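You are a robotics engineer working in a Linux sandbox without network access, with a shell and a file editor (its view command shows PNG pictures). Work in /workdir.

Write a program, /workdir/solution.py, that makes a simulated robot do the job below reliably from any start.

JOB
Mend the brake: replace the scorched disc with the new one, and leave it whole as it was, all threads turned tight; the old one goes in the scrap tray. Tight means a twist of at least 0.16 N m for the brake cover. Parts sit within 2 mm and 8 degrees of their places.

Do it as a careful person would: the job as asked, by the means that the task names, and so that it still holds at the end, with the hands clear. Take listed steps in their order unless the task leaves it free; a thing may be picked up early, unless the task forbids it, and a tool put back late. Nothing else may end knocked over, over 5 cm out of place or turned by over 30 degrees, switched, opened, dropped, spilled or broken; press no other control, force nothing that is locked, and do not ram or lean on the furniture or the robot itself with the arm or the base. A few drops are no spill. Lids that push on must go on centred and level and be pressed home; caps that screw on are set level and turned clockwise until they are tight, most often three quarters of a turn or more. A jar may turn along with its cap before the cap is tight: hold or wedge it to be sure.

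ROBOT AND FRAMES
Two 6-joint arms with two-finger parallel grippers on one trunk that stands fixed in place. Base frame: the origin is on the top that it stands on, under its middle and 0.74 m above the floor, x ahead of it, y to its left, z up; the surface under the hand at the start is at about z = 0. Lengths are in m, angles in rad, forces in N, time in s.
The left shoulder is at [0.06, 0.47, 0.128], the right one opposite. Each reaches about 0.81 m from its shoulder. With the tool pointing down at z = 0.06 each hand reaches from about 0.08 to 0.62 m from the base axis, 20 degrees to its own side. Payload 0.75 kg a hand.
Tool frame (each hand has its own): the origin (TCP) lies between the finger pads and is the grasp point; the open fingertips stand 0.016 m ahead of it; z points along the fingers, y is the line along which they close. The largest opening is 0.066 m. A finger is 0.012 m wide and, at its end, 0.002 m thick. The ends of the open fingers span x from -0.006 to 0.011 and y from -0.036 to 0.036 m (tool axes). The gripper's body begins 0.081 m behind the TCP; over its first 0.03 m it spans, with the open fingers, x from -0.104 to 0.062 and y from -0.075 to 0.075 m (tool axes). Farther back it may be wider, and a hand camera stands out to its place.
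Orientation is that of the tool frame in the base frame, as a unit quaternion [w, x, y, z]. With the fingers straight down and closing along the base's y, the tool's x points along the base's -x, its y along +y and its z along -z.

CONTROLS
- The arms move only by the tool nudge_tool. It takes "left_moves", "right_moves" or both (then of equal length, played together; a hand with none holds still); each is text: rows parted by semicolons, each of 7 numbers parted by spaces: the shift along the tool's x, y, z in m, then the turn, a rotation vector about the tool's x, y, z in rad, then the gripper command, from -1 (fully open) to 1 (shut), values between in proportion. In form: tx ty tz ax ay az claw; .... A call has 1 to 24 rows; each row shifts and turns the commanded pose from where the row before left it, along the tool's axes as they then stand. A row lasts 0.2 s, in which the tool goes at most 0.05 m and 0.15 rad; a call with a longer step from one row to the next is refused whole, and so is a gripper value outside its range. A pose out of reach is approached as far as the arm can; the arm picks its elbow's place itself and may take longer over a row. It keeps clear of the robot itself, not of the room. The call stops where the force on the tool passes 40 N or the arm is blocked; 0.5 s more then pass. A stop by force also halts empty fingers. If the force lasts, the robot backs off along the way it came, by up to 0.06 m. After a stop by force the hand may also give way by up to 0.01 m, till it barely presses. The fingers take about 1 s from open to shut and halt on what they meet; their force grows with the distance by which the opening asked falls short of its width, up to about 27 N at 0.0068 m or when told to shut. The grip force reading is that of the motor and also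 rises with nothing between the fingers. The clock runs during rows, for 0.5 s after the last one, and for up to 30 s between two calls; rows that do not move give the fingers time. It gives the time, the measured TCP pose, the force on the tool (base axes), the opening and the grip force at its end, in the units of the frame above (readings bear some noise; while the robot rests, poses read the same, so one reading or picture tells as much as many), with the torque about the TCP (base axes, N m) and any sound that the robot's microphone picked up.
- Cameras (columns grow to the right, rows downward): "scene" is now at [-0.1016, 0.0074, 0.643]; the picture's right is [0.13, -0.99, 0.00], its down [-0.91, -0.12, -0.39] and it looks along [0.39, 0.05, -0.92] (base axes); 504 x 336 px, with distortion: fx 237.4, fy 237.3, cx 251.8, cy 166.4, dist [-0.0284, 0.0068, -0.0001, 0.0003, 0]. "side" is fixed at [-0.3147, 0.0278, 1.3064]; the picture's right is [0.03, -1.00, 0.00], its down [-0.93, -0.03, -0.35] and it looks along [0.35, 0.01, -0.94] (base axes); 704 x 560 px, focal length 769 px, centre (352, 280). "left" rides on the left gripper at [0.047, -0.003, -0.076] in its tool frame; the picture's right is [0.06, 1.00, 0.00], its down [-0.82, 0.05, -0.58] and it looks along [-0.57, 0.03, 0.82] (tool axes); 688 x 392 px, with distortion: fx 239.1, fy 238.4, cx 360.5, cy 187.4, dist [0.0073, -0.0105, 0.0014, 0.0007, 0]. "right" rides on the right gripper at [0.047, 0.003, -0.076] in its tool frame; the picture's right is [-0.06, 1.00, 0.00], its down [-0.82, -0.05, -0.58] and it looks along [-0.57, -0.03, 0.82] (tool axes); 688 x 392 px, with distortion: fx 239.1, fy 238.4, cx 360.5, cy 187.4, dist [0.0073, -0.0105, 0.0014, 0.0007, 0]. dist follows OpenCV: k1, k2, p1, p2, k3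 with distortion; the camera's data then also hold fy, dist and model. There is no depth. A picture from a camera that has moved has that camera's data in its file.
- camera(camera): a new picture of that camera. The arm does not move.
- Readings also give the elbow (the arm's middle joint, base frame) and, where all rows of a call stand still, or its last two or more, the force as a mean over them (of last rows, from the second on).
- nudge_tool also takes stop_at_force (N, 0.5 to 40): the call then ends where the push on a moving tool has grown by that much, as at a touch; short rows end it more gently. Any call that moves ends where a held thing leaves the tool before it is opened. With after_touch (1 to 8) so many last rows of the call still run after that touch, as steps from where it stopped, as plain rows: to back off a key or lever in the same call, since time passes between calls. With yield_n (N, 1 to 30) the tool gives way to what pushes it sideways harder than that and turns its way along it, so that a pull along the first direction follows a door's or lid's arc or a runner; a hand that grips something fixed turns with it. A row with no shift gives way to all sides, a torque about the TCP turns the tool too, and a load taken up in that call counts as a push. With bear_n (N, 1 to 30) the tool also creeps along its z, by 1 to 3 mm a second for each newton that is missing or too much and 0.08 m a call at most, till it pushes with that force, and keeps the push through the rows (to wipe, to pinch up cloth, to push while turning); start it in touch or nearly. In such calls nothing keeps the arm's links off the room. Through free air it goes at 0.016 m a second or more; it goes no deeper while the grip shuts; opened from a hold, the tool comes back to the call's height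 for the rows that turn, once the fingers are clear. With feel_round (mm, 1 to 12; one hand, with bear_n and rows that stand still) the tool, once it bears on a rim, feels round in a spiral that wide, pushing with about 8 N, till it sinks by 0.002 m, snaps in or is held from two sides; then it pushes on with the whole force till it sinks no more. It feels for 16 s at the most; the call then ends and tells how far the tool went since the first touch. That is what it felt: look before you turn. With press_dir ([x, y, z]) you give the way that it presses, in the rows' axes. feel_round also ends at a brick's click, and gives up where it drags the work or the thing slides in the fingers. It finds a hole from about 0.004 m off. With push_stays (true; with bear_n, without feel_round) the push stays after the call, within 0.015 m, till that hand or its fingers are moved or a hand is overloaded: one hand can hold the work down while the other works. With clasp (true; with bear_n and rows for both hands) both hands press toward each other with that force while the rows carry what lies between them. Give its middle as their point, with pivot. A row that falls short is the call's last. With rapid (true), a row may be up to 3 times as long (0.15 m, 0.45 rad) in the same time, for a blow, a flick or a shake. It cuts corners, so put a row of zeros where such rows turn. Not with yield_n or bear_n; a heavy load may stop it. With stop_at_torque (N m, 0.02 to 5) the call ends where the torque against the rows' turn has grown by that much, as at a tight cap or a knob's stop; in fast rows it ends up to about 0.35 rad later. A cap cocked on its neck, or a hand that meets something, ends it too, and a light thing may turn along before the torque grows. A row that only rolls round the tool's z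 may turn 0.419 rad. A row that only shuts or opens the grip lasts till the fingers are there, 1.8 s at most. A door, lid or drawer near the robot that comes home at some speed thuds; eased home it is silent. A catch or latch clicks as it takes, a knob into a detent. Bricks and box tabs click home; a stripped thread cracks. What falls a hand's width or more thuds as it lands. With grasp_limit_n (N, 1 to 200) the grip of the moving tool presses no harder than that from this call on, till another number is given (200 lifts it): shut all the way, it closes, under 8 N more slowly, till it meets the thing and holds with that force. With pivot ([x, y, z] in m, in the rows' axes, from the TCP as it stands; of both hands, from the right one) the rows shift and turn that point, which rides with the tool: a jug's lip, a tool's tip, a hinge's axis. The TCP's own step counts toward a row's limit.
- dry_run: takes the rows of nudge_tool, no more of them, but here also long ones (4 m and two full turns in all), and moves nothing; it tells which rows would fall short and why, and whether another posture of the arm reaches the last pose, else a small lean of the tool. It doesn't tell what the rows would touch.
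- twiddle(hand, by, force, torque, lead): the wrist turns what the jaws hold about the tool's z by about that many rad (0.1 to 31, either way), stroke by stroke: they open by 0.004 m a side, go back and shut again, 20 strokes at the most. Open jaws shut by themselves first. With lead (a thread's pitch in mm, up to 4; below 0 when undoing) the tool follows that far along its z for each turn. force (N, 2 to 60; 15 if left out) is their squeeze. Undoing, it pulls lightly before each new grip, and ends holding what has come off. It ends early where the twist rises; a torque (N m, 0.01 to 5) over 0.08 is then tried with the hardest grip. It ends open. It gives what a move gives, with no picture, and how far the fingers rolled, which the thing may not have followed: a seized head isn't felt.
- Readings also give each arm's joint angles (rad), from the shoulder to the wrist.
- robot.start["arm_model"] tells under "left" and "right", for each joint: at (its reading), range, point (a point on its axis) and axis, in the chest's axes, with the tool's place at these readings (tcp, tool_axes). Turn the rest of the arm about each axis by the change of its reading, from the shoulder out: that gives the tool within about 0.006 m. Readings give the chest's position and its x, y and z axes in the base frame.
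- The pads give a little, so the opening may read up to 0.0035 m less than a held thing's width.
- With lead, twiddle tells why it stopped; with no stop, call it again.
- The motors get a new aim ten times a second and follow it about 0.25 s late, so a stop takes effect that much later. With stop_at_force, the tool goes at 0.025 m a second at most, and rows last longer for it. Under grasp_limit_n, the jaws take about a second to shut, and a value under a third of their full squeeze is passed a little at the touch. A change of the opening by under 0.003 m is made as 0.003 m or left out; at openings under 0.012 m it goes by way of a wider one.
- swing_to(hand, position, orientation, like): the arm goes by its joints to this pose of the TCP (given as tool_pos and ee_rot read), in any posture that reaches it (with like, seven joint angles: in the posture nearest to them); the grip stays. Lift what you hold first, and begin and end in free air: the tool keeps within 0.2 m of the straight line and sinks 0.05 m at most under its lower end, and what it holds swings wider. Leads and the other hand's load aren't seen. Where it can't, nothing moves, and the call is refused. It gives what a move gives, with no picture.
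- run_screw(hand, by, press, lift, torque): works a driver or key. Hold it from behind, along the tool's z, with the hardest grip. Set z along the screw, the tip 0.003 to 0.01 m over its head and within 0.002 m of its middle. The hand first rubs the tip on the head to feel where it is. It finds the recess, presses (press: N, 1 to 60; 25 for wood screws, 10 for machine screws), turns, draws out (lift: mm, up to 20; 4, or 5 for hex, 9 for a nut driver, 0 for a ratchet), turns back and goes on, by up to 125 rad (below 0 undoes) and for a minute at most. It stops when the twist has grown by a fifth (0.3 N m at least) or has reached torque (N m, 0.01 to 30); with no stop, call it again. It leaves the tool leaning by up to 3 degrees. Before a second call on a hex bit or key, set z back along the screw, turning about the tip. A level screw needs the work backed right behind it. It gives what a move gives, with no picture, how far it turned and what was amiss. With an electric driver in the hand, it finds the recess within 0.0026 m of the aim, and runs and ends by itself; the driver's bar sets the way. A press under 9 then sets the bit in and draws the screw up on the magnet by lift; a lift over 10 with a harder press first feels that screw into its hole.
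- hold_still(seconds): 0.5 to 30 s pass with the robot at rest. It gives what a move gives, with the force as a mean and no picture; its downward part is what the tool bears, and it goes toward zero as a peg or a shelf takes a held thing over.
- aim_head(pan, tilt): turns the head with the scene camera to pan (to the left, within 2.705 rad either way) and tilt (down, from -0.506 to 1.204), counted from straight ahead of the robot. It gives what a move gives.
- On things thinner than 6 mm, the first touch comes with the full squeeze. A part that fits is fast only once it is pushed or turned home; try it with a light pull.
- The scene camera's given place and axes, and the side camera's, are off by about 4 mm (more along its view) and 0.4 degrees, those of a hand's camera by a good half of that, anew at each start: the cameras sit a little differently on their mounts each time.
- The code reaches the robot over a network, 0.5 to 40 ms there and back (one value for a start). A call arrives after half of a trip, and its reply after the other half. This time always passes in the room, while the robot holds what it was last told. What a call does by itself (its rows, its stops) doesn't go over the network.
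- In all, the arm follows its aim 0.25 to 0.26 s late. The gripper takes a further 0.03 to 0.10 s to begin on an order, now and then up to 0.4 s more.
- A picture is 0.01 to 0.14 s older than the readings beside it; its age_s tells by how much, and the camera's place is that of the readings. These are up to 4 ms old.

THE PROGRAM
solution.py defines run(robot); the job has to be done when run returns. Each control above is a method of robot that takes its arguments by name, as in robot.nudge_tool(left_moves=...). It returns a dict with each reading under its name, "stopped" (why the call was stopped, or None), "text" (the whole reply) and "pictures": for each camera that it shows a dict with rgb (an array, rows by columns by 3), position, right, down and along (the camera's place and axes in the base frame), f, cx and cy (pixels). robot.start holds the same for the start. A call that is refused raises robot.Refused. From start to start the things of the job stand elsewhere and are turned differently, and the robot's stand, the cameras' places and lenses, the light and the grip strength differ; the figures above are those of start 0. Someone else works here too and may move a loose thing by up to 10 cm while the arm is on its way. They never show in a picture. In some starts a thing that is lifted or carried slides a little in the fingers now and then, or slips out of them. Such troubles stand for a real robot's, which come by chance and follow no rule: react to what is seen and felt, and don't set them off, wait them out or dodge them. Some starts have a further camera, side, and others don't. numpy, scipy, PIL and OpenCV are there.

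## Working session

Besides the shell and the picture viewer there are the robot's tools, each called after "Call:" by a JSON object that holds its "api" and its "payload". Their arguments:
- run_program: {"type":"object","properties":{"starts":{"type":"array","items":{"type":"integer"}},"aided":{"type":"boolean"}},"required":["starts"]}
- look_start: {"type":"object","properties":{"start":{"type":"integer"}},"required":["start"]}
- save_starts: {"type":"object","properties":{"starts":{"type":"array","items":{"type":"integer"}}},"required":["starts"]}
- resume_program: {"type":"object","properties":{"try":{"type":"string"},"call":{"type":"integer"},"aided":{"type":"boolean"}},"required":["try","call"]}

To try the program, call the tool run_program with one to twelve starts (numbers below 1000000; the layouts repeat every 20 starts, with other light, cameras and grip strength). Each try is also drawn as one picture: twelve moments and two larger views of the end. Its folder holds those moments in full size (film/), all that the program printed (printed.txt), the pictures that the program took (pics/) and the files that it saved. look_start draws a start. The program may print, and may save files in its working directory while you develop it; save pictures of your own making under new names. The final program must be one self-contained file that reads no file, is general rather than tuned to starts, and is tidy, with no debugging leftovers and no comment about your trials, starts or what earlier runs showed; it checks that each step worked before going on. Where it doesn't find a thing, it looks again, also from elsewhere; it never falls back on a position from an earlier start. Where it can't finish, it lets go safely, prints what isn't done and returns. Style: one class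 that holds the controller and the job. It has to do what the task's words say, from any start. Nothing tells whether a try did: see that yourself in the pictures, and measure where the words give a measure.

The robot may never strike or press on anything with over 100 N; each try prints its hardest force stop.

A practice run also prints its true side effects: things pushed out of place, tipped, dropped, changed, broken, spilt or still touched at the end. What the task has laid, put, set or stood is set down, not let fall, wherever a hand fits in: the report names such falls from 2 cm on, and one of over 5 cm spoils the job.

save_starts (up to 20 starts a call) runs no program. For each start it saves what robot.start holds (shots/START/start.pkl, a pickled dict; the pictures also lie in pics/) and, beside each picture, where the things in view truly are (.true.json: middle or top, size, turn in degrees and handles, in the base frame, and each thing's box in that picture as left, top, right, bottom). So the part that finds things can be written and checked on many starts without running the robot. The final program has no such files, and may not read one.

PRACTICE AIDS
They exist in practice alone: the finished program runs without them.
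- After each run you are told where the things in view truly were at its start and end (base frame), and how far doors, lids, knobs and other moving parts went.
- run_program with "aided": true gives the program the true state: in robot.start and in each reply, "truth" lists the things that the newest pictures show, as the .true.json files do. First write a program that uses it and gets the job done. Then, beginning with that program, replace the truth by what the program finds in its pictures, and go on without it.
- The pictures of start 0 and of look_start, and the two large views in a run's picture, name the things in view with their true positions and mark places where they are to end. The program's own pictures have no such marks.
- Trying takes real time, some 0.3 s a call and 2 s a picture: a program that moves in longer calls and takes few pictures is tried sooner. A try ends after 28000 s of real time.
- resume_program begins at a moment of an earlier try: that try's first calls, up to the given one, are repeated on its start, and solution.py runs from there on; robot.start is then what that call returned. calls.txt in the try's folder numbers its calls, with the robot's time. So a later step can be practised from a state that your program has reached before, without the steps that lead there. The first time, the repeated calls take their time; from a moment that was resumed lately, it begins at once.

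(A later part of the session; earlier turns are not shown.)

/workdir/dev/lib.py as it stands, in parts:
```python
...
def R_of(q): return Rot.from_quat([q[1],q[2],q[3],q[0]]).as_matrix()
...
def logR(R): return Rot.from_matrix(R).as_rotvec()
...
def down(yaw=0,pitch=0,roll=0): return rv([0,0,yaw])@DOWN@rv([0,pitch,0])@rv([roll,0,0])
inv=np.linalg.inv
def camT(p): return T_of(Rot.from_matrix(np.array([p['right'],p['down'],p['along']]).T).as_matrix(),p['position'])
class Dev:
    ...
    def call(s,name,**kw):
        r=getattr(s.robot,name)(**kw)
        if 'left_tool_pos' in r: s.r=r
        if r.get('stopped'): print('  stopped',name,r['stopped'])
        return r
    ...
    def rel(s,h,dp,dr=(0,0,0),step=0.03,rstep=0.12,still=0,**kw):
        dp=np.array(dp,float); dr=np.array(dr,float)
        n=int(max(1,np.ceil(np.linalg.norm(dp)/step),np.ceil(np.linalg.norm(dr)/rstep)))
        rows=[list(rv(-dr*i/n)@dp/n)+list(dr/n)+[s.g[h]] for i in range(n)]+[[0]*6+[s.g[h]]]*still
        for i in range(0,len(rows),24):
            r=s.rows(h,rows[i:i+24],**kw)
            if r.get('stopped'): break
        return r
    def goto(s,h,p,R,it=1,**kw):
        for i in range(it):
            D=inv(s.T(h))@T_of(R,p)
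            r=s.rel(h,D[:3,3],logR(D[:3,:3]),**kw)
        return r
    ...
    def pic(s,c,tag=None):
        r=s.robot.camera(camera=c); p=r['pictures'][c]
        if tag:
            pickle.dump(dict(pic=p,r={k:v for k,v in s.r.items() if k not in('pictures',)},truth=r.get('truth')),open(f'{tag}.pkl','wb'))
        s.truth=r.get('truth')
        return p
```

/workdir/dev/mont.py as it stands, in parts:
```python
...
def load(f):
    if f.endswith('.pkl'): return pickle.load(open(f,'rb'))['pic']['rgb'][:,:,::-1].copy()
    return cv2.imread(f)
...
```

View /workdir/v/a.png

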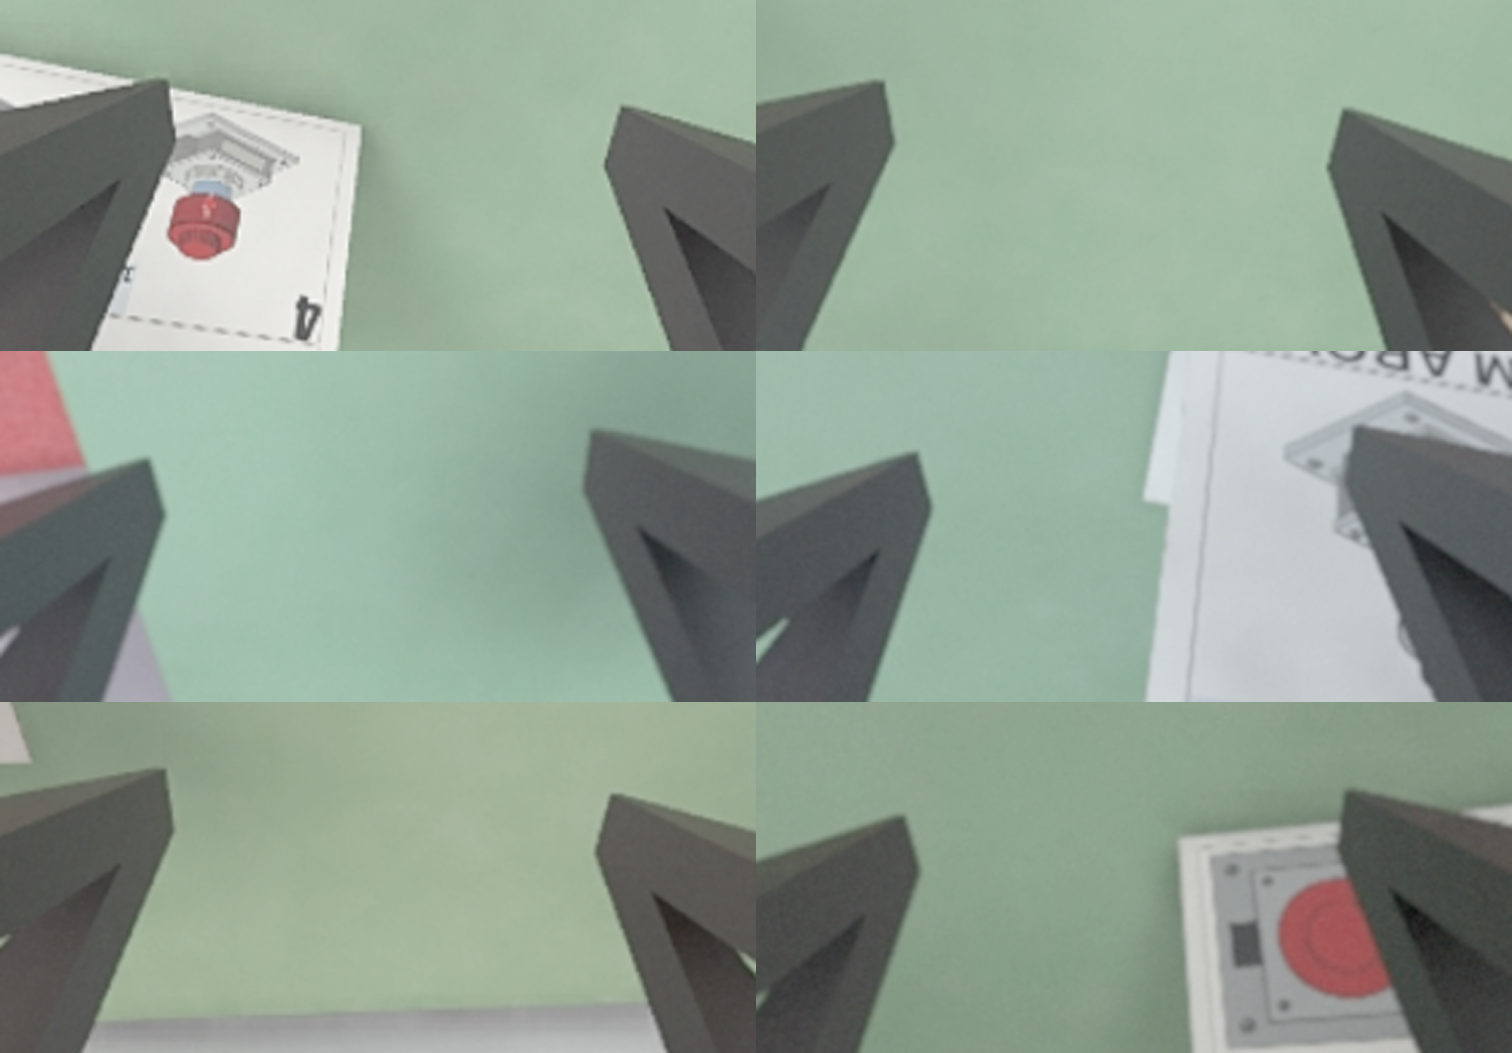

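```bash
cd /workdir; cat > dev/vis.py <<'EOF'
from types import SimpleNamespace
import cv2
import numpy as np
from scipy.spatial.transform import Rotation

inv = np.linalg.inv
MM = 1e-3
TABLE, METAL, DARK, RED, BLUE, ORANGE, BRASS, BURNT, YELLOW = range(9)
PAINT = np.array([[105, 135, 105], [150, 157, 172], [35, 35, 38], [175, 40, 45], [35, 75, 150],
                  [190, 115, 50], [190, 145, 60], [60, 45, 35], [205, 165, 30]], float)


def turn(vector):
    return Rotation.from_rotvec(np.asarray(vector, float)).as_matrix()


def turn_of(matrix):
    return Rotation.from_matrix(matrix[:3, :3]).as_rotvec()


def pose(place=(0, 0, 0), axes=None):
    out = np.eye(4)
    out[:3, 3] = place
    if axes is not None:
        out[:3, :3] = axes
    return out


def moved(frame, step):
    return frame @ pose(step[:3], turn(step[3:]))


def step_between(a, b):
    d = inv(a) @ b
    return np.r_[d[:3, 3], turn_of(d)]


def carry(frame, points):
    return np.asarray(points, float) @ frame[:3, :3].T + frame[:3, 3]


def spread(shift, angle, about=None):
    """Covariance of a small step, given in a frame that lies at `about`."""
    cov = np.diag(np.r_[np.ones(3) * shift, np.ones(3) * angle] ** 2)
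    if about is None:
        return cov
    adj = np.kron(np.eye(2), about[:3, :3])
    adj[:3, 3:] = np.cross(about[:3, 3], about[:3, :3].T).T
    return adj @ cov @ adj.T


def make_view(picture):
    rgb = picture["rgb"].astype(np.float32)
    red, green, blue = cv2.split(rgb)
    cloth = (green > 1.12 * red) & (green > 1.08 * blue) & (green > 45)
    if cloth.mean() > 0.03:
        rgb *= (PAINT[TABLE] / np.median(rgb[cloth], axis=0)).astype(np.float32)
    axes = np.array([picture["right"], picture["down"], picture["along"]]).T
    return SimpleNamespace(
        rgb=rgb, soft=cv2.GaussianBlur(rgb, (0, 0), 0.6), hidden=np.zeros(rgb.shape[:2], np.uint8),
        focal=np.array([picture["f"], picture.get("fy", picture["f"])]),
        centre=np.array([picture["cx"], picture["cy"]]) - 0.5,
        dist=np.asarray(picture.get("dist", np.zeros(5)), float),
        pose=pose(picture["position"], Rotation.from_matrix(axes).as_matrix()))


def distort(view, xy):
    k1, k2, p1, p2, k3 = view.dist
    x, y = xy.T
    r2 = np.minimum(x * x + y * y, 3.5)
    gain = 1 + r2 * (k1 + r2 * (k2 + r2 * k3))
    return np.c_[x * gain + 2 * p1 * x * y + p2 * (r2 + 2 * x * x),
                 y * gain + 2 * p2 * x * y + p1 * (r2 + 2 * y * y)]


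def project(view, points):
    return distort(view, points[:, :2] / np.maximum(points[:, 2:], 1e-3)) * view.focal + view.centre


def rays(view, pixels):
    wanted = (np.atleast_2d(pixels) - view.centre) / view.focal
    xy = wanted.copy()
    for _ in range(4):
        xy += wanted - distort(view, xy)
    return np.c_[xy, np.ones(len(xy))]


def sample(image, pixels):
    flat = pixels.reshape(len(pixels), -1, 2).astype(np.float32)
    out = cv2.remap(image, flat, None, cv2.INTER_LINEAR, borderMode=cv2.BORDER_REPLICATE)
    return out.reshape(pixels.shape[:-1] + image.shape[2:])


def rod(paint, radius, low, high, x=0.0, y=0.0, weight=1.0):
    return SimpleNamespace(round=True, paint=paint, half=np.array([radius, radius]) * MM, low=low * MM,
                           high=high * MM, at=np.array([x, y]) * MM, weight=weight)


def block(paint, half_x, half_y, low, high, x=0.0, y=0.0, weight=1.0):
    return SimpleNamespace(round=False, paint=paint, half=np.array([half_x, half_y]) * MM, low=low * MM,
                           high=high * MM, at=np.array([x, y]) * MM, weight=weight)


def outline(solid, eye, counts=None):
    """Points and directions along all lines that may bound the solid as seen from the eye."""
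    if counts is None:
        counts = (int(np.clip(solid.half.sum() / 0.0016, 3, 26)), int((solid.high - solid.low) / 0.003))
    per_side, upright = counts
    if solid.round:
        angle = (np.arange(4 * per_side) + 0.5) * np.pi / (2 * per_side)
        ring, way = np.c_[np.cos(angle), np.sin(angle)], np.c_[-np.sin(angle), np.cos(angle)]
        off = eye[:2] - solid.at
        angle = np.arctan2(off[1], off[0]) + np.array([-1, 1]) * np.arccos(
            min(1.0, solid.half[0] / (np.linalg.norm(off) + 1e-9)))
        posts = np.c_[np.cos(angle), np.sin(angle)]
    else:
        posts = np.array([[1.0, 1], [-1, 1], [-1, -1], [1, -1]])
        sides = np.roll(posts, -1, 0) - posts
        share = 0.1 + 0.8 * (np.arange(per_side) + 0.5) / per_side
        ring = (posts[:, None] + sides[:, None] * share[:, None]).reshape(-1, 2)
        way = np.repeat(sides / 2, per_side, 0)
    levels = [solid.high] if solid.high - solid.low < 0.0003 else [solid.high, solid.low]
    points = [np.c_[ring * solid.half + solid.at, np.full(len(ring), z)] for z in levels]
    ways = [np.c_[way, np.zeros(len(way))]] * len(levels)
    for share in (np.arange(upright) + 0.5) / max(upright, 1):
        points.append(np.c_[posts * solid.half + solid.at, np.full(len(posts), solid.low + share * (solid.high - solid.low))])
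        ways.append(np.tile([0, 0, 1.0], (len(posts), 1)))
    return np.vstack(points), np.vstack(ways), counts


def cast(bodies, directions):
    """Depth, number and paint of the first solid that each camera ray meets."""
    depth = np.full(len(directions), np.inf)
    which = np.full(len(directions), -1)
    paint = np.full(len(directions), TABLE)
    number = 0
    for shape, frame in bodies:
        eye = inv(frame)[:3, 3]
        d = directions @ frame[:3, :3] + 1e-12
        flat = (d[:, :2] ** 2).sum(1)
        for solid in shape:
            o = eye[:2] - solid.at
            a, b = (solid.low - eye[2]) / d[:, 2], (solid.high - eye[2]) / d[:, 2]
            enter, leave = np.minimum(a, b), np.maximum(a, b)
            if solid.round:
                mid = -(d[:, :2] @ o) / flat
                gap = mid ** 2 - (o @ o - solid.half[0] ** 2) / flat
                root = np.where(gap > 0, np.sqrt(np.abs(gap)), -1.0)
                enter, leave = np.maximum(enter, mid - root), np.minimum(leave, mid + root)
            else:
                a, b = (-solid.half - o) / d[:, :2], (solid.half - o) / d[:, :2]
                enter = np.maximum(enter, np.minimum(a, b).max(1))
                leave = np.minimum(leave, np.maximum(a, b).min(1))
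            hit = (enter < leave) & (enter > 0) & (enter < depth)
            depth[hit], which[hit], paint[hit] = enter[hit], number, solid.paint
            number += 1
    return depth, which, paint


def contour(view, shape, frame, others=()):
    """The visible boundary points of a shape, with their picture normals and colour steps."""
    eye = inv(frame)[:3, 3]
    lines = [outline(solid, eye) for solid in shape]
    points, ways = np.vstack([x[0] for x in lines]), np.vstack([x[1] for x in lines])
    owner = np.concatenate([np.full(len(x[0]), i) for i, x in enumerate(lines)])
    weight = np.array([solid.weight for solid in shape])[owner]
    seen = carry(frame, points)
    pixels = project(view, seen)
    along = project(view, carry(frame, points + 1e-4 * ways)) - pixels
    size = np.linalg.norm(along, axis=1)
    normal = along[:, ::-1] * [1, -1] / (size[:, None] + 1e-12)
    height, width = view.hidden.shape
    keep = (weight > 0) & (seen[:, 2] > 0.02) & (size * seen[:, 2] > 0.35e-4 * view.focal[0])
    keep &= np.all((pixels > 2) & (pixels < [width - 3, height - 3]), axis=1)
    index = np.flatnonzero(keep)
    index = index[view.hidden[pixels[index, 1].astype(int), pixels[index, 0].astype(int)] == 0]
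    bodies = [(shape, frame)] + list(others)
    p, n, z = pixels[index], normal[index], seen[index, 2]
    probes = np.vstack([p - 0.15 * n, p + 0.15 * n, p - 1.3 * n, p + 1.3 * n])
    depth, which, paint = (a.reshape(4, -1) for a in cast(bodies, rays(view, probes)))
    own = which[:2] == owner[index]
    good = (own[0] != own[1]) & (depth[:2].min(0) > z - 0.002) & (depth[2:].min(0) > z - 0.012)
    good &= (paint[0] == paint[2]) & (paint[1] == paint[3])
    good &= (paint[0] != paint[1]) | (paint[0] == METAL)
    index = index[good]
    return SimpleNamespace(index=index, owner=owner[index], points=points[index], pixels=pixels[index],
                           normal=normal[index], weight=weight[index], paints=paint[:2, good].T,
                           counts=[x[2] for x in lines])


def edge_cues(paints):
    """The colour direction in which each boundary shows; hue counts more than brightness."""
    step = PAINT[paints[:, 1]] - PAINT[paints[:, 0]]
    grey = step.mean(1, keepdims=True)
    dark = np.isin(paints, (DARK, BURNT)).any(1, keepdims=True)
    cue = np.where(dark, step * 0.4 / (np.linalg.norm(step, axis=1, keepdims=True) + 1e-9),
                   (step - grey) / (np.linalg.norm(step - grey, axis=1, keepdims=True) + 1e-9))
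    plain = paints[:, 0] == paints[:, 1]
    cue[plain] = 0.15
    return cue, plain


def edge_strength(view, edge, pixels):
    """How much the picture looks like each boundary at the pixels (points x tries x 2)."""
    n = edge.normal[:, None]
    t = n[..., ::-1] * [1, -1]
    step = sum(sample(view.soft, pixels + 0.6 * n + k * t) - sample(view.soft, pixels - 0.6 * n + k * t)
               for k in (-1, 0, 1)) / 3
    cue, plain = edge_cues(edge.paints)
    value = (step * cue[:, None]).sum(2)
    return np.where(plain[:, None], np.abs(value), value)


def find_edges(view, edge, reach):
    offsets = np.arange(-reach - 0.5, reach + 0.75, 0.5)
    value = edge_strength(view, edge, edge.pixels[:, None] + edge.normal[:, None] * offsets[:, None])
    peak = (value[:, 1:-1] > value[:, :-2]) & (value[:, 1:-1] >= value[:, 2:])
    rank = np.where(peak, value[:, 1:-1], 0) * np.exp(-0.5 * (offsets[1:-1] / (0.8 * reach)) ** 2)
    best = rank.argmax(1) + 1
    rows = np.arange(len(best))
    a, b, c = value[rows, best - 1], value[rows, best], value[rows, best + 1]
    offset = offsets[best] + 0.25 * np.clip((a - c) / np.minimum(a - 2 * b + c, -1e-6), -1, 1)
    trust = np.where(rank.max(1) > 0, np.clip((b - 1.5) / 4, 0, 1), 0)
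    return edge.pixels + edge.normal * offset[:, None], trust


def best_shift(view, edge, reach):
    """The picture shift that lays the boundary best on the picture's edges, and its score."""
    grid = np.arange(-reach, reach + 1, 1.5)
    shifts = np.stack(np.meshgrid(grid, grid), -1).reshape(-1, 2)
    every = max(1, len(edge.pixels) // 160)
    few = SimpleNamespace(normal=edge.normal[::every], paints=edge.paints[::every])
    value = edge_strength(view, few, edge.pixels[::every, None] + shifts)
    score = np.clip(value / 6, 0, 1).mean(0)
    return shifts[score.argmax()], score.max()


def solve(view, frame, points, normal, found, weight, prior, cov, scale):
    """Robust Gauss-Newton steps that lay the points on the found edges."""
    stiff = inv(cov)
    for _ in range(4):
        pixels = project(view, carry(frame, points))
        miss = ((found - pixels) * normal).sum(1)
        nudges = [np.tile(e, (len(points), 1)) for e in np.eye(3)] + [np.cross(e, points) for e in np.eye(3)]
        jac = np.stack([((project(view, carry(frame, points + 1e-5 * d)) - pixels) * normal).sum(1) / 1e-5
                        for d in nudges], 1)
        w = weight / (1 + (miss / scale) ** 2) ** 2 / (2 * scale) ** 2
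        info = jac.T @ (jac * w[:, None]) + stiff
        frame = moved(frame, np.linalg.solve(info, jac.T @ (w * miss) + stiff @ step_between(frame, prior)))
    return frame, inv(info), miss


def track(view, shape, prior, cov, others=(), search=0, start=None, reaches=(6, 4, 3, 2, 2)):
    """Fit the pose of a shape in the camera's frame; `score` is the share of its boundary seen."""
    frame = prior if start is None else start
    out = SimpleNamespace(pose=frame, cov=cov, score=0.0, count=0)
    for reach in ([0] if search else []) + list(reaches):
        edge = contour(view, shape, frame, others)
        if len(edge.points) < 12:
            return out
        if reach:
            found, trust = find_edges(view, edge, reach)
        else:
            found, trust = edge.pixels + best_shift(view, edge, search)[0], 1.0
        frame, after, miss = solve(view, frame, edge.points, edge.normal, found, trust * edge.weight,
                                   prior, cov, 0.45 * reach if reach else search / 4)
    good = trust * (np.abs(miss) < 1.0)
    return SimpleNamespace(pose=frame, cov=after, score=np.average(good, weights=edge.weight),
                           count=good.sum(), edge=edge, found=found, trust=trust, miss=miss)
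EOF
cat > dev/draw.py <<'EOF'
import cv2, numpy as np
def overlay(view,fits,box=(190,0,510,260),sc=3,label=''):
    x0,y0,x1,y1=box
    im=cv2.resize(np.clip(view.rgb[y0:y1,x0:x1,::-1],0,255).astype(np.uint8),None,fx=sc,fy=sc,interpolation=cv2.INTER_CUBIC)
    m=cv2.resize(view.hidden[y0:y1,x0:x1],None,fx=sc,fy=sc,interpolation=cv2.INTER_NEAREST)
    cs,_=cv2.findContours(m,cv2.RETR_LIST,cv2.CHAIN_APPROX_SIMPLE); cv2.drawContours(im,cs,-1,(255,0,255),1)
    f=lambda p: tuple(int(v) for v in np.round((p-[x0,y0]+0.5)*sc-0.5))
    for r in fits:
        if not hasattr(r,'edge'): continue
        for p,t,e in zip(r.edge.pixels,r.trust,r.miss):
            cv2.circle(im,f(p),1,(0,255,0) if t>0.5 and abs(e)<1 else (0,255,255) if t>0.5 else (255,0,0),-1)
    cv2.putText(im,label,(3,14),0,0.5,(0,255,255),1)
    return im
def tile(ims,cols,out):
    ims=list(ims)
    while len(ims)%cols: ims.append(np.zeros_like(ims[0]))
    cv2.imwrite(out,np.vstack([np.hstack(ims[r:r+cols]) for r in range(0,len(ims),cols)]))
EOF
cat > dev/fing.py <<'EOF'
import sys; sys.path.insert(0,'/workdir/dev')
from vis import *; from lib import R_of
import pickle
from scipy.optimize import least_squares
# finger edge model
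def lines(g,w):
    P=[];D=[];S=[]
    for s in (-1,1):
        a=np.array([0.006+g[0],w/2+g[1],0.016]); b=np.array([-0.006+g[2],w/2,0.016]); c=np.array([0.006+g[0],w/2,0.016])
        for p0,d,ts,sg in ((b,c-b,np.linspace(0.2,0.8,8),1),(a,np.array([g[3],g[4],-1]),np.linspace(0.003,0.022,12),1),(b,np.array([-g[5],g[6],-1]),np.linspace(0.003,0.03,14),-1)):
            for t in ts: P.append((p0+d*t)*[1,s,1]); D.append(d/np.linalg.norm(d)*[1,s,1]); S.append(sg*s)
    return np.array(P),np.array(D)*np.array(S)[:,None]
V=[]
for s in range(20):
    d=pickle.load(open(f'shots/{s}/start.pkl','rb'))
    for h in ('left','right'):
        v=make_view(d['pictures'][h]); M=inv(pose(d[h+'_tool_pos'],R_of(d[h+'_ee_rot'])))@v.pose
        if s<3: print(h,M[:3,3]*1000,turn_of(M),d[h+'_width'])
        V.append([v,inv(M),np.zeros(6),s,h])
g=np.array([0,0.002,0,0.15,0.45,0.15,0.0])
def geo(v,F,x,g):
    P,D=lines(g,0.066); F=moved(F,x); px=project(v,carry(F,P)); al=project(v,carry(F,P+1e-4*D))-px
    n=al[:,::-1]*[1,-1]; return px,n/np.linalg.norm(n,axis=1)[:,None]
for it,reach in enumerate((16,10,6,4,3,2,2)):
    O=[]
    for v,F,x,s,h in V:
        px,n=geo(v,F,x,g)
        e=SimpleNamespace(pixels=px,normal=n,paints=np.tile([TABLE,DARK] if SIGN>0 else [DARK,TABLE],(len(px),1))) if (SIGN:=int(sys.argv[1])) else 0
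        O.append((*find_edges(v,e,reach),n))
    def res(z):
        r=[]
        for i,(v,F,x,s,h) in enumerate(V):
            x=z[7+6*i:13+6*i]; px,_=geo(v,F,x,z[:7]); f,t,n=O[i]
            r+= [((f-px)*n).sum(1)*t/(0.25*reach), x[:3]/0.0022, x[3:]/0.004]
        r.append([z[0]/0.002,z[2]/0.002,(z[1]-0.002)/0.001])
        return np.concatenate(r)
    z0=np.r_[g,np.concatenate([a[2] for a in V])]
    sp=np.zeros((len(res(z0)),len(z0))); sp[:,:7]=1
    for i in range(40): sp[74*i:74*i+74,7+6*i:13+6*i]=1
    z=least_squares(res,z0,loss='cauchy',jac_sparsity=sp,x_scale=np.r_[[1e-3]*3,[0.05]*4,np.tile([1e-3]*3+[0.004]*3,40)],max_nfev=15)
    g=z.x[:7]
    for i,a in enumerate(V): a[2]=z.x[7+6*i:13+6*i]
    print(reach,z.cost,g,np.mean([o[1].mean() for o in O]),np.median(np.abs(z.fun))*0.25*reach)
X=np.array([a[2] for a in V]); print(X.mean(0)*1000,X.std(0)*1000); print(X[:4]*1000)
EOF
python3 dev/fing.py 1 | tail -9; python3 dev/fing.py -1
```

```text
4 368.1019972298932 [ 0.0028  0.0076  0.0026  0.1645  0.6035  0.3138 -0.0519] 0.2529505900325129 0.0
3 361.8501841781226 [ 0.0026  0.0075  0.0029  0.1767  0.603   0.3001 -0.0625] 0.2314431798047724 0.0
2 314.3698024443774 [ 0.0026  0.0074  0.0033  0.1794  0.6022  0.2979 -0.0732] 0.19357152127823748 0.0
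2 289.14385563148556 [ 0.0025  0.0074  0.0034  0.1826  0.6032  0.2923 -0.0778] 0.19176050705464545 0.0
[ 0.196   0.1376  0.6962  0.0234 -0.0014  0.0439] [1.2008 2.1645 0.8123 0.6528 0.2631 0.7531]
[[ 1.8836  2.7699  1.0749 -0.3729  0.0009  0.5039]
 [-0.7104  3.2303  2.319  -0.8576 -0.3054  0.4957]
 [ 1.7167 -1.0156  0.9272  2.4112  0.3549 -1.3645]
 [ 0.1194 -1.108   0.3612  0.1926 -0.1329 -0.098 ]]
left [ 46.9509  -2.638  -75.1797] [-0.4918 -0.4627  1.4576] 0.066
right [ 46.9796   2.9592 -75.4121] [-0.471  -0.4978  1.5721] 0.066
left [ 47.3402  -2.9318 -75.0078] [-0.491  -0.4625  1.4614] 0.0661
right [ 47.1851   2.562  -75.4868] [-0.4693 -0.4989  1.5761] 0.0661
left [ 47.146   -2.5769 -75.2967] [-0.4906 -0.462   1.461 ] 0.066
right [ 46.9779   2.8137 -75.386 ] [-0.4692 -0.4962  1.5758] 0.066
16 402.81586806602303 [0.002  0.0048 0.0047 0.1421 0.5002 0.2726 0.0495] 0.9782821383989567 1.0033420518917229
10 303.1717080736951 [0.0019 0.0047 0.0048 0.1729 0.528  0.2687 0.0487] 0.9854475019202418 0.5207346899480549
6 332.92773202475564 [0.0021 0.0046 0.005  0.1739 0.5259 0.259  0.0474] 0.9736148871275198 0.3730651543368282
4 398.09853936891216 [0.002  0.0046 0.0049 0.1755 0.529  0.2627 0.0484] 0.9609878157114202 0.29846889702930296
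3 454.89069938226595 [0.002  0.0046 0.005  0.1764 0.5296 0.2637 0.0489] 0.9511372785175357 0.24349872183222143
2 597.1348621779148 [0.002  0.0046 0.0049 0.1753 0.5308 0.2642 0.0496] 0.9348017114282762 0.1914737389956229
2 520.9615962969397 [0.0021 0.0044 0.005  0.1758 0.531  0.2679 0.0509] 0.934017671542018 0.16362413297183517
[ 0.0503 -0.054  -0.1668  0.2404  0.014  -0.3288] [1.3937 1.5242 1.1704 0.4551 0.0741 1.0098]
[[ 1.2082  2.152  -1.4592 -0.036  -0.1167 -1.2981]
 [-0.9133  1.2446 -0.5011  0.5704  0.0055 -1.6336]
 [ 1.5412  0.3056 -0.0388  1.0588  0.1982 -1.1167]
 [-0.5456 -1.812  -0.6545 -0.1297  0.0078  1.3195]]
```

```bash
cd /workdir; cat >> dev/vis.py <<'EOF'


def finger_lines(width, side):
    """Start, direction and length of the three edges that outline a fingertip, in the tool frame."""
    half = width / 2
    flip = np.array([1, side, 1])
    inner, outer = np.array([-0.001, half, 0.016]) * flip, np.array([0.0081, half + 0.0044, 0.016]) * flip
    return ((inner, np.array([1.0, 0, 0]), 0.009), (outer, np.array([0.176, 0.531, -1]) * flip, 0.025),
            (inner, np.array([-0.268, 0.051, -1]) * flip, 0.035))


def hide_fingers(view, tool, width):
    height, columns = view.hidden.shape
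    for side in (-1, 1):
        tip, back, face = finger_lines(width, side)
        corners = [back[0] + back[1] * back[2], back[0], tip[0] + tip[1] * tip[2], face[0],
                   face[0] + face[1] * 0.066]
        px = project(view, carry(tool, corners))
        rim = columns * (side > 0)
        polygon = np.vstack([px, [px[-1, 0], height], [rim, height], [rim, px[0, 1] - 12], px[0] - [0, 8]])
        cv2.fillPoly(view.hidden, [np.round(polygon).astype(np.int32)], 1)
    view.hidden = cv2.dilate(view.hidden, cv2.getStructuringElement(cv2.MORPH_ELLIPSE, (9, 9)))


def fit_fingers(view, tool, width):
    """The tool's pose in the camera's frame, from the outline of the empty fingers."""
    points, ways = [], []
    for side in (-1, 1):
        for (start, way, length), sign in zip(finger_lines(width, side), (1, 1, -1)):
            shares = np.linspace(0.15, 0.85, 12)
            points.append(start + np.outer(shares * length, way))
            ways.append(np.tile(way * sign * side, (len(shares), 1)))
    points, ways = np.vstack(points), np.vstack(ways)
    frame = tool
    for reach in (16, 10, 6, 3, 2):
        pixels = project(view, carry(frame, points))
        normal = (project(view, carry(frame, points + 1e-4 * ways)) - pixels)[:, ::-1] * [1, -1]
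        normal /= np.linalg.norm(normal, axis=1, keepdims=True)
        edge = SimpleNamespace(pixels=pixels, normal=normal, paints=np.tile([DARK, TABLE], (len(points), 1)))
        found, trust = find_edges(view, edge, reach)
        frame, _, miss = solve(view, frame, points, normal, found, trust, tool, spread(0.003, 0.001), 0.45 * reach)
    return frame, np.mean(trust * (np.abs(miss) < 1))
EOF
cat > dev/cal.py <<'EOF'
import sys; sys.path.insert(0,'/workdir/dev')
from vis import *; from lib import R_of; from draw import *
import pickle, glob
from scipy.optimize import least_squares
np.set_printoptions(precision=2, suppress=True, linewidth=150)
def load(f,h='left',toolfix=None):
    d=pickle.load(open(f,'rb')); v=make_view(d['pic']); r=d['r']
    v.read=pose(r[h+'_tool_pos'],R_of(r[h+'_ee_rot'])); v.tool=inv(v.pose)@v.read; v.width=r[h+'_width']; v.name=f.split('/')[-1][:-4]; v.r=r; v.truth=d['truth']
    if toolfix is not None: v.tool=moved(v.tool,toolfix)
    hide_fingers(v,v.tool,v.width); return v
def calibrate(views,make,g,free,sig=3.0,rounds=3,reaches=(3,2,2),others=None):
    """views have .F (pose), .prior, .cov ; make(g)->shape"""
    g=dict(g); g0=dict(g)
    for it in range(rounds):
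        sh=make(g); fits=[]
        for v in views:
            f=track(v,sh,v.prior,v.cov,start=v.F,reaches=reaches,others=getattr(v,'others',())); v.F=f.pose; v.fit=f; fits.append(f)
        def pts(sh,v):
            eye=inv(v.F)[:3,3]
            return np.vstack([outline(s,eye,c)[0] for s,c in zip(sh,v.fit.edge.counts)])[v.fit.edge.index]
        n=len(free); H=np.diag(np.ones(n)/sig**2); b=np.array([(g0[k]-g[k])/sig**2 for k in free])
        shs=[make({**g,k:g[k]+0.01}) for k in free]
        for v in views:
            f=v.fit; e=f.edge; P=pts(sh,v); px=project(v,carry(v.F,P)); r=((f.found-px)*e.normal).sum(1)
            Jg=np.stack([((project(v,carry(v.F,pts(s,v)))-px)*e.normal).sum(1)/0.01 for s in shs],1)
            Jx=np.stack([((project(v,carry(moved(v.F,d*1e-5),P))-px)*e.normal).sum(1)/1e-5 for d in np.eye(6)],1)
            w=f.trust*e.weight/(1+(r/1.0)**2)**2/0.7**2
            S=inv(v.cov); A=Jx.T@(Jx*w[:,None])+S; C=Jx.T@(Jg*w[:,None]); bx=Jx.T@(w*r)+S@step_between(v.F,v.prior)
            H+=Jg.T@(Jg*w[:,None])-C.T@np.linalg.solve(A,C); b+=Jg.T@(w*r)-C.T@np.linalg.solve(A,bx)
        d=np.linalg.solve(H,b)
        for k,x in zip(free,d): g[k]+=x
    sd=np.sqrt(np.diag(inv(H)))
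    print(' '.join(f'{k}={g[k]:.2f}({s:.2f})' for k,s in zip(free,sd)))
    print('score',np.array([v.fit.score for v in views]),'rms',np.mean([np.sqrt(np.average(np.minimum(v.fit.miss**2,1),weights=v.fit.trust)) for v in views]).round(3))
    return g
EOF
cat > dev/cal1.py <<'EOF'
from cal import *
v=load('runs/003_start0/v00.pkl'); v.hidden[:]=0
F,sc=fit_fingers(v,v.tool,v.width); fix=step_between(v.tool,F); print(fix*1000,sc)
g=dict(bx=58,by=68,bz=8,tx=47,tz=54,tl=49,mx=44,ax=49,ay=59,az=10,cx=39,cz=56,ar=3.8,cr=3.2,asr=1.8,csr=1.5,R=37,z1=99,r=22,z2=117,z0=54.01,qx=15,qy=62,qz=35)
def make(g):
    G=SimpleNamespace(**g)
    s=[block(METAL,G.bx,G.by,0,G.bz),block(DARK,G.mx,G.mx,G.bz,G.tl,weight=0),block(METAL,G.tx,G.tx,G.tl,G.tz),block(DARK,G.qx,(G.qy-40)/2,12,G.qz,0,-(G.qy+40)/2,weight=0.3)]
    for i in (-1,1):
        for j in (-1,1):
            s+=[rod(DARK,G.asr,G.az,G.az+0.05,i*G.ax,j*G.ay),rod(METAL,G.ar,G.bz,G.az,i*G.ax,j*G.ay,weight=0)]
            s+=[rod(DARK,G.csr,G.cz,G.cz+0.05,i*G.cx,j*G.cx),rod(METAL,G.cr,G.tz,G.cz,i*G.cx,j*G.cx,weight=0)]
    return s+[rod(RED,G.R,G.z0,G.z1),rod(RED,G.r,G.z1,G.z2)]
V=[load(f,toolfix=fix) for f in sorted(glob.glob('runs/003_start0/v*.pkl'))+['runs/004_start0/a0.pkl','runs/004_start0/a1.pkl','runs/005_start0/a0.pkl','runs/005_start0/a1.pkl']]
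B=pose([0.205,0.07,0])
for v in V:
    v.prior=inv(v.pose)@B; v.cov=spread(0.006,0.06,inv(B)@v.read@pose([0,0,-0.1]))
    v.F=track(v,make(g),v.prior,v.cov,search=36,reaches=(12,9,6,4,3)).pose
free=[k for k in g if k not in ('R','z0','mx','ar','cr','tz')]
g=calibrate(V,make,g,free,reaches=(6,4,3),rounds=4)
g=calibrate(V,make,g,free,rounds=4)
for v in V:
    W=B@inv(v.F)@v.tool; print(v.name,(W[:3,3]-v.read[:3,3])*1000,np.degrees(turn_of(W@inv(v.read))))
tile([overlay(v,[v.fit],sc=1.7,box=(200,0,500,240),label=v.name) for v in V[:12]],3,'v/a.png')
EOF
PYTHONPATH=dev python3 dev/cal1.py
```

```text
Traceback (most recent call last):
  File "/workdir/dev/cal1.py", line 1, in <module>
    from cal import *
  File "/workdir/dev/cal.py", line 2, in <module>
    from vis import *; from lib import R_of; from draw import *
    ^^^^^^^^^^^^^^^^^
  File "/workdir/dev/vis.py", line 2, in <module>
    import cv2
ModuleNotFoundError: No module named 'cv2'
```

View /workdir/v/a.png

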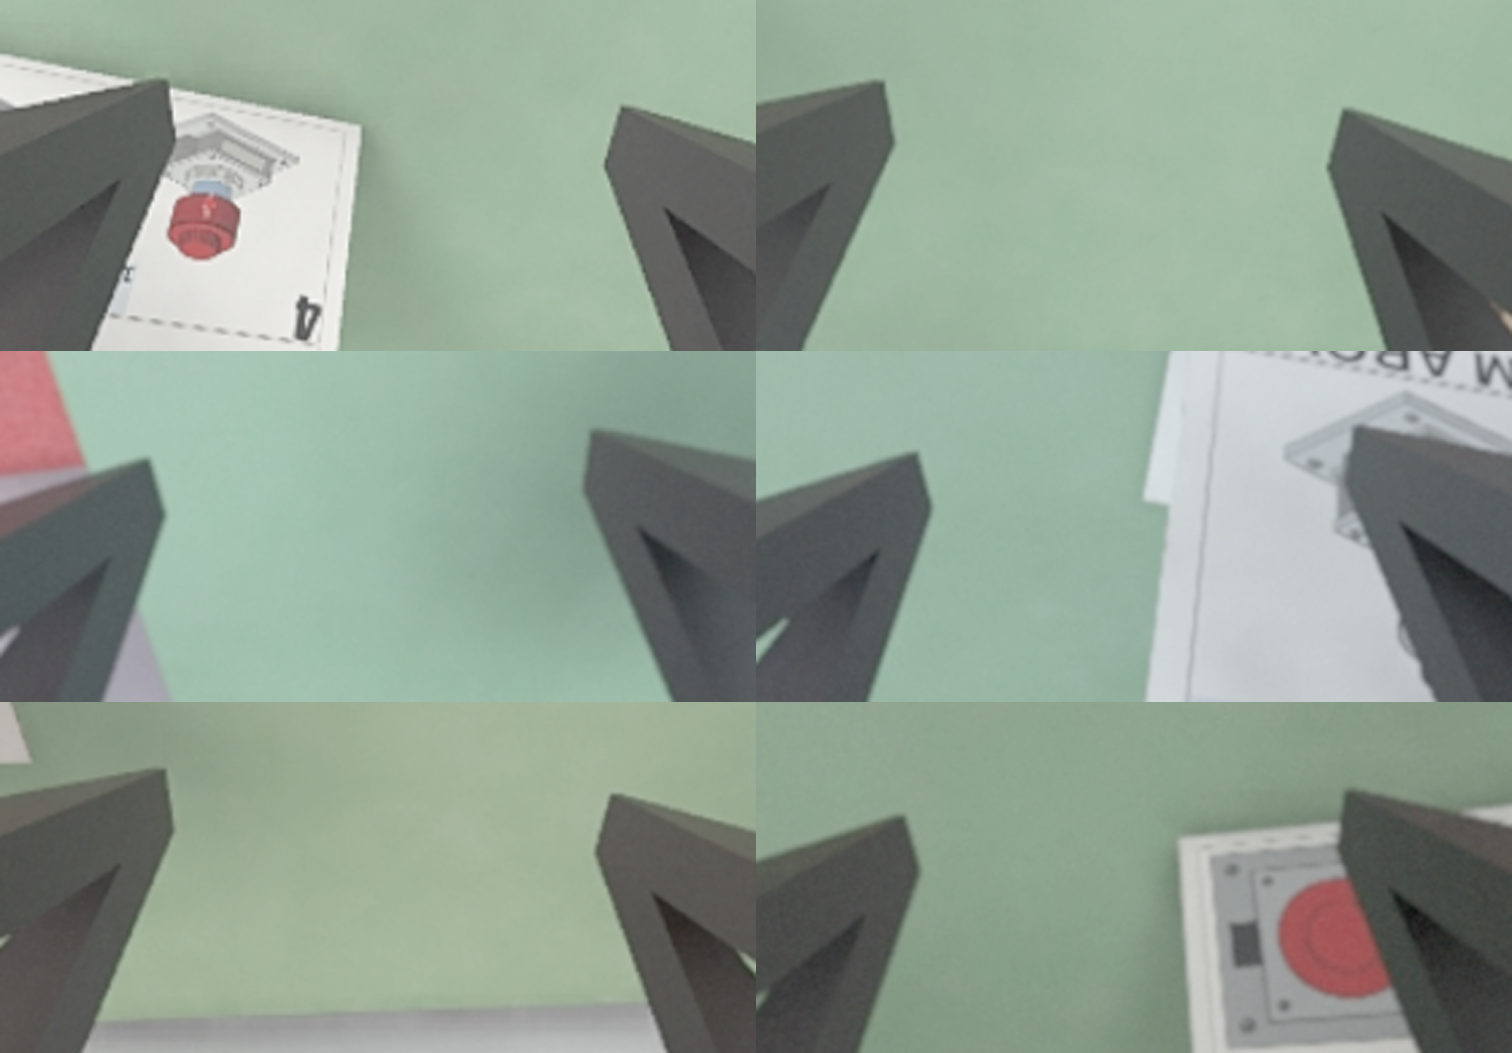

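```bash
cd /workdir; time python3 dev/cal1.py
```

```text
[ 1.43  2.31 -2.34  0.02  0.   -0.12] 1.0
bx=60.42(0.11) by=70.51(0.14) bz=8.70(0.37) tx=46.35(0.05) tl=47.43(0.24) ax=48.74(0.09) ay=58.92(0.11) az=12.01(0.34) cx=38.53(0.04) cz=57.11(0.17) asr=1.53(0.04) csr=1.08(0.02) z1=99.62(0.20) r=21.37(0.21) z2=118.09(0.27) qx=13.80(0.11) qy=62.41(0.29) qz=40.23(0.57)
score [0.79 0.9  0.96 0.86 0.81 0.84 0.9  0.94 0.94 0.89 0.89 0.87 0.85 0.89 0.85] rms 0.445
bx=60.51(0.10) by=70.65(0.12) bz=8.14(0.31) tx=46.32(0.05) tl=47.29(0.23) ax=48.69(0.07) ay=58.87(0.09) az=12.20(0.24) cx=38.52(0.03) cz=57.00(0.17) asr=1.52(0.03) csr=1.07(0.02) z1=99.50(0.19) r=21.31(0.21) z2=118.02(0.27) qx=13.49(0.10) qy=63.17(0.16) qz=41.00(0.43)
score [0.89 0.98 0.99 0.93 0.91 0.86 0.94 0.96 0.97 0.92 0.92 0.94 0.98 0.93 0.91] rms 0.325
v00 [7.42 8.75 1.05] [ 3.17  0.82 -1.3 ]
v01 [7.69 9.12 0.63] [ 3.16  0.8  -1.42]
v02 [6.33 8.28 1.58] [ 2.5   1.33 -2.05]
v03 [8.97 9.12 0.64] [ 3.5  -0.29 -0.44]
v04 [7.18 8.62 0.41] [ 2.95  0.7  -1.36]
v05 [7.19 8.5  0.28] [ 2.9   0.55 -1.36]
v06 [ 5.36  7.81 -2.96] [ 2.76  0.51 -1.83]
v07 [7.39 7.59 2.72] [ 2.99  0.78 -0.98]
v08 [7.44 9.02 0.4 ] [ 3.4   0.9  -1.31]
v09 [7.31 8.39 0.73] [ 3.55  0.88 -1.42]
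v10 [7.57 7.78 4.03] [ 3.49  0.99 -0.81]
a0 [ 7.23  8.8  -0.39] [ 3.11  0.94 -1.47]
a1 [ 7.28  8.88 -1.04] [ 3.06  0.84 -1.61]
a0 [ 6.64  8.52 -0.69] [ 3.34  0.22 -1.31]
a1 [ 7.25  8.71 -0.9 ] [ 3.27  0.26 -1.33]
real	0m16.754s
user	0m16.654s
sys	0m0.498s
```

View /workdir/v/a.png

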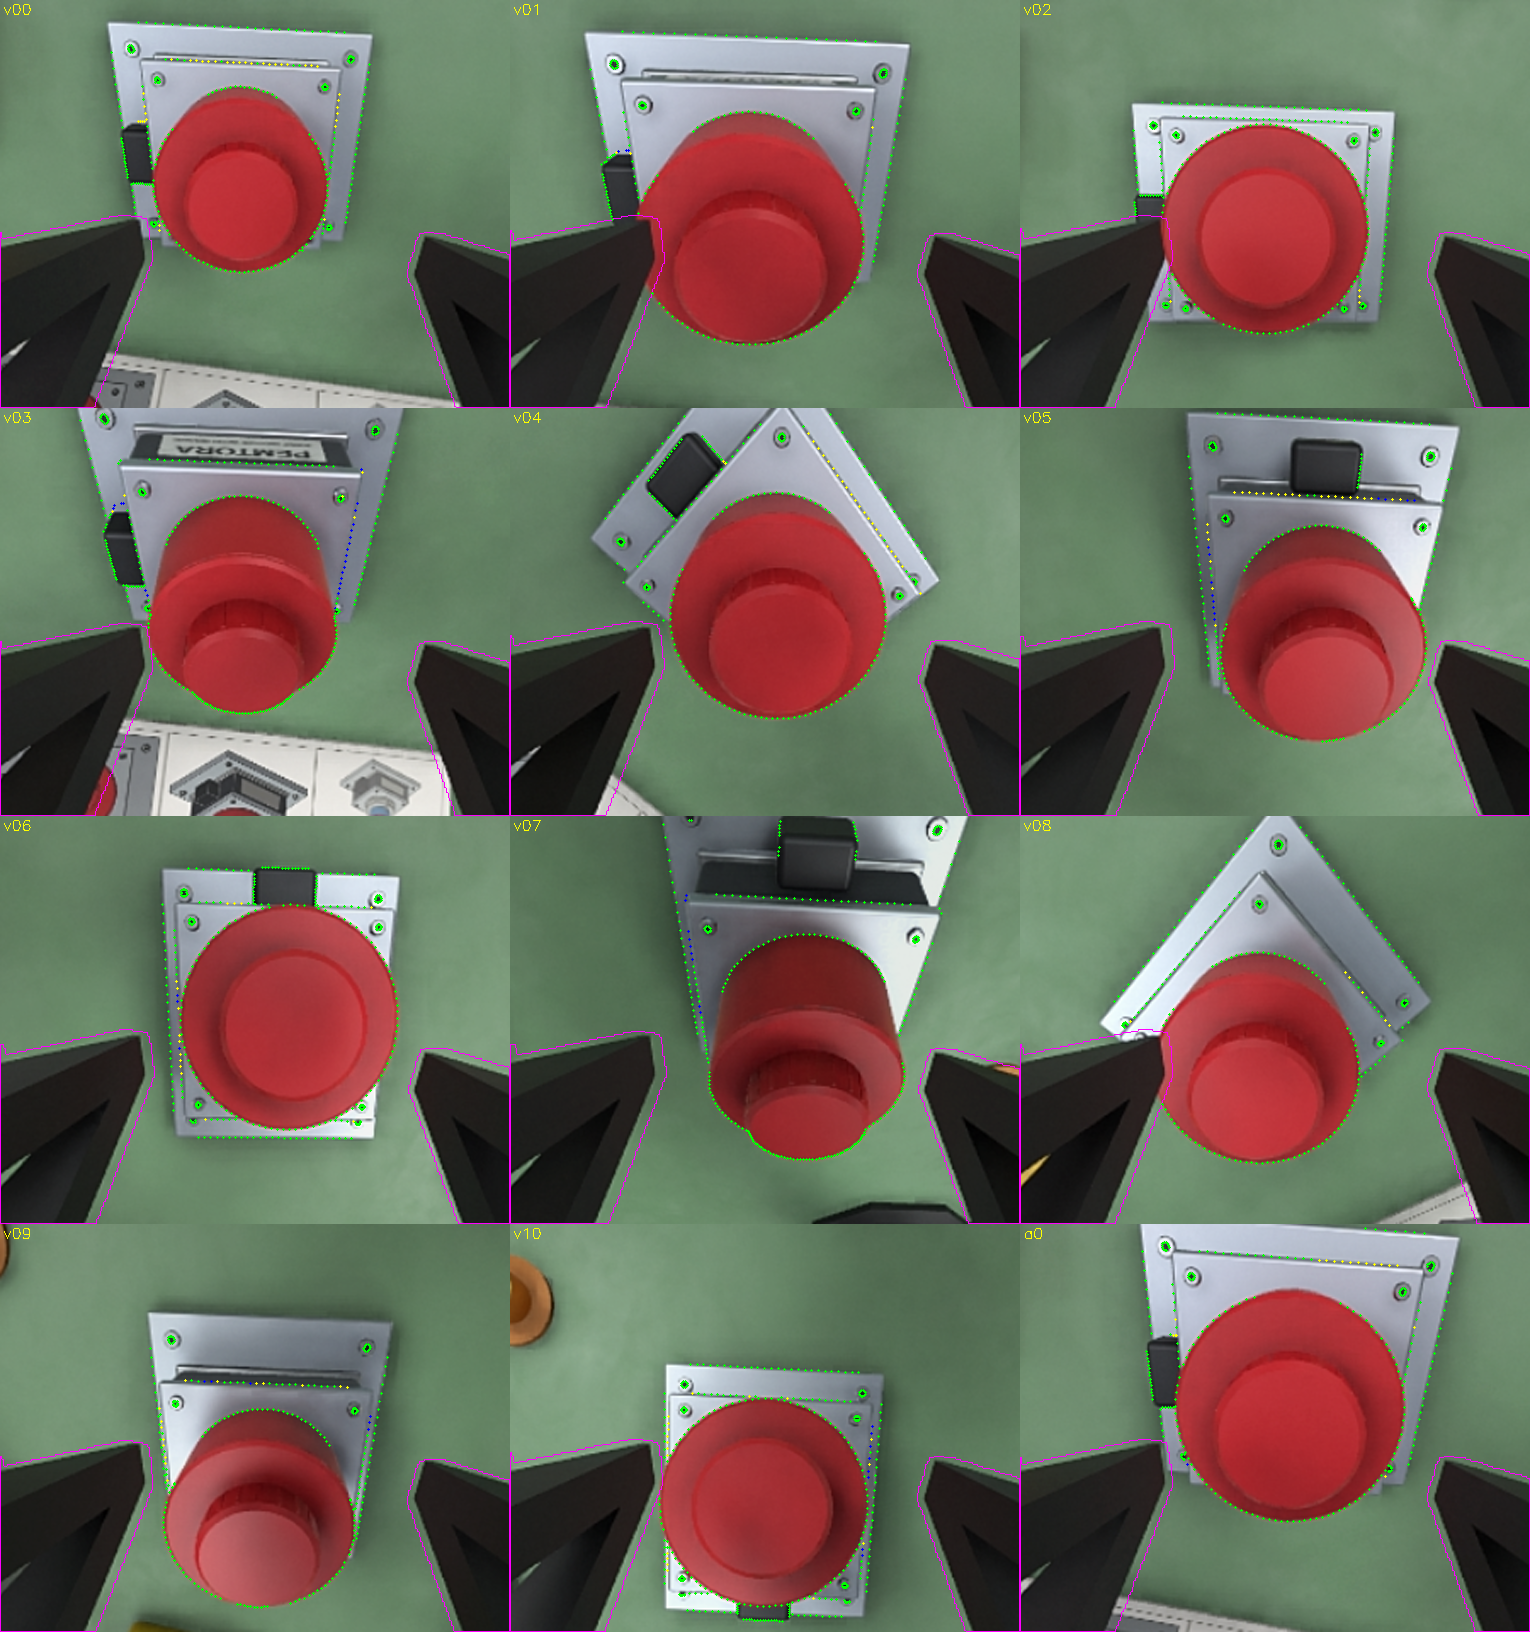

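```bash
cd /workdir; cat > dev/dev2.py <<'EOF'
from lib import *
from vis import *
from draw import *
def housing():
    s=[block(METAL,60.2,70.2,0,8.1),block(DARK,44,44,8.1,47.3,weight=0),block(METAL,46.1,46.1,47.3,54,weight=0.2),block(DARK,13.5,11.5,12,41,0,-51.5,weight=0.3)]
    for i in (-1,1):
        for j in (-1,1):
            s+=[rod(DARK,1.5,12.2,12.25,i*48.5,j*58.5),rod(METAL,3.8,8.1,12.2,i*48.5,j*58.5,weight=0)]
            s+=[rod(DARK,1.1,57,57.05,i*38.3,j*38.3),rod(METAL,3.2,54,57,i*38.3,j*38.3,weight=0)]
    return s
HOUSING=housing()
COVER=[rod(RED,36.8,0,45.2),rod(RED,21.3,45.2,63.6)]
class D2(Dev):
    def __init__(s,robot,B):
        super().__init__(robot); s.B=B; s.fix={}; s.e={h:np.zeros(3) for h in s.g}; s.E={h:np.eye(3) for h in s.g}; s.seen={}
    def setfix(s,h):
        v=make_view(s.pic(h)); tool=inv(v.pose)@s.T(h); F,sc=fit_fingers(v,tool,s.r[h+'_width']); s.fix[h]=F; print('fix',step_between(tool,F)*1000,sc)
    def true(s,h):
        T=s.T(h); return pose(T[:3,3]+s.e[h],s.E[h]@T[:3,:3])
    def view(s,h,tag=None):
        v=make_view(s.pic(h,tag)); v.tool=s.fix[h]; hide_fingers(v,v.tool,s.r[h+'_width']); return v
    def see(s,h,shape,tag=None,others=(),quiet=False):
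        v=s.view(h,tag); T=s.true(h); prior=v.tool@inv(T)@s.B; first=h not in s.seen
        cov=spread(0.008 if first else 0.003,0.06 if first else 0.02,inv(s.B)@T@pose([0,0,-0.1]))
        f=track(v,shape,prior,cov,others,search=36 if first else 9,reaches=(12,9,6,4,3,2) if first else (6,4,3,2))
        W=s.B@inv(f.pose)@v.tool; R=s.T(h)
        if f.score>0.5: s.e[h]=W[:3,3]-R[:3,3]; s.E[h]=W[:3,:3]@R[:3,:3].T; s.seen[h]=1
        if not quiet: print('  see',tag,'sc %.2f'%f.score,'true',((W[:3,3]-s.B[:3,3])*1000).round(2),'tilt',np.degrees(W[:2,2]).round(2),'e',(s.e[h]*1000).round(2),np.degrees(logR(s.E[h])).round(2))
        s.v=v; return f
    def to(s,h,p,R,it=1,**kw):
        return s.goto(h,np.array(p)-s.e[h],s.E[h].T@R,it=it,**kw)
    def tr(s,name):
        return [(t['name'],t.get('centre'),t['yaw'],t.get('tilt')) for t in s.r['truth'] if name in t['name']]
CLOSED=HOUSING+[rod(RED,36.8,54.01,99.2),rod(RED,21.3,99.2,117.6)]
EOF
cat > solution.py <<'EOF'
import sys; sys.path.insert(0,'/workdir/dev')
from dev2 import *
def run(robot):
    d=D2(robot,pose([0.205,0.07,0])); h='left'; B=d.B[:3,3]
    d.setfix(h)
    d.call('swing_to',hand='right',position=[0.15,-0.3,0.25],orientation=[0,0,1,0])
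    d.to(h,[0.25,0.2,0.3],down()); d.to(h,B+[-0.01,0,0.17],down(),it=2,still=1); d.see(h,CLOSED)
    d.to(h,B+[0,0,0.15],down(),it=1,still=1); d.see(h,CLOSED)
    for ax in range(3):
        print('axis',ax)
        for st in [1,1,1,1,1,1,-1,-1,-1,-1,-1,-1,-1,-1]:
            d.rel(h,np.eye(3)[ax]*0.001*st); print(st,((d.true(h)[:3,3]-B)*1000).round(1),end=' ')
            if ax<3: d.see(h,CLOSED)
    print('converge')
    for k in range(8):
        d.to(h,B+[0,0,0.15],down(),it=1,still=1); d.see(h,CLOSED)
EOF
```

```text
(no output)
```

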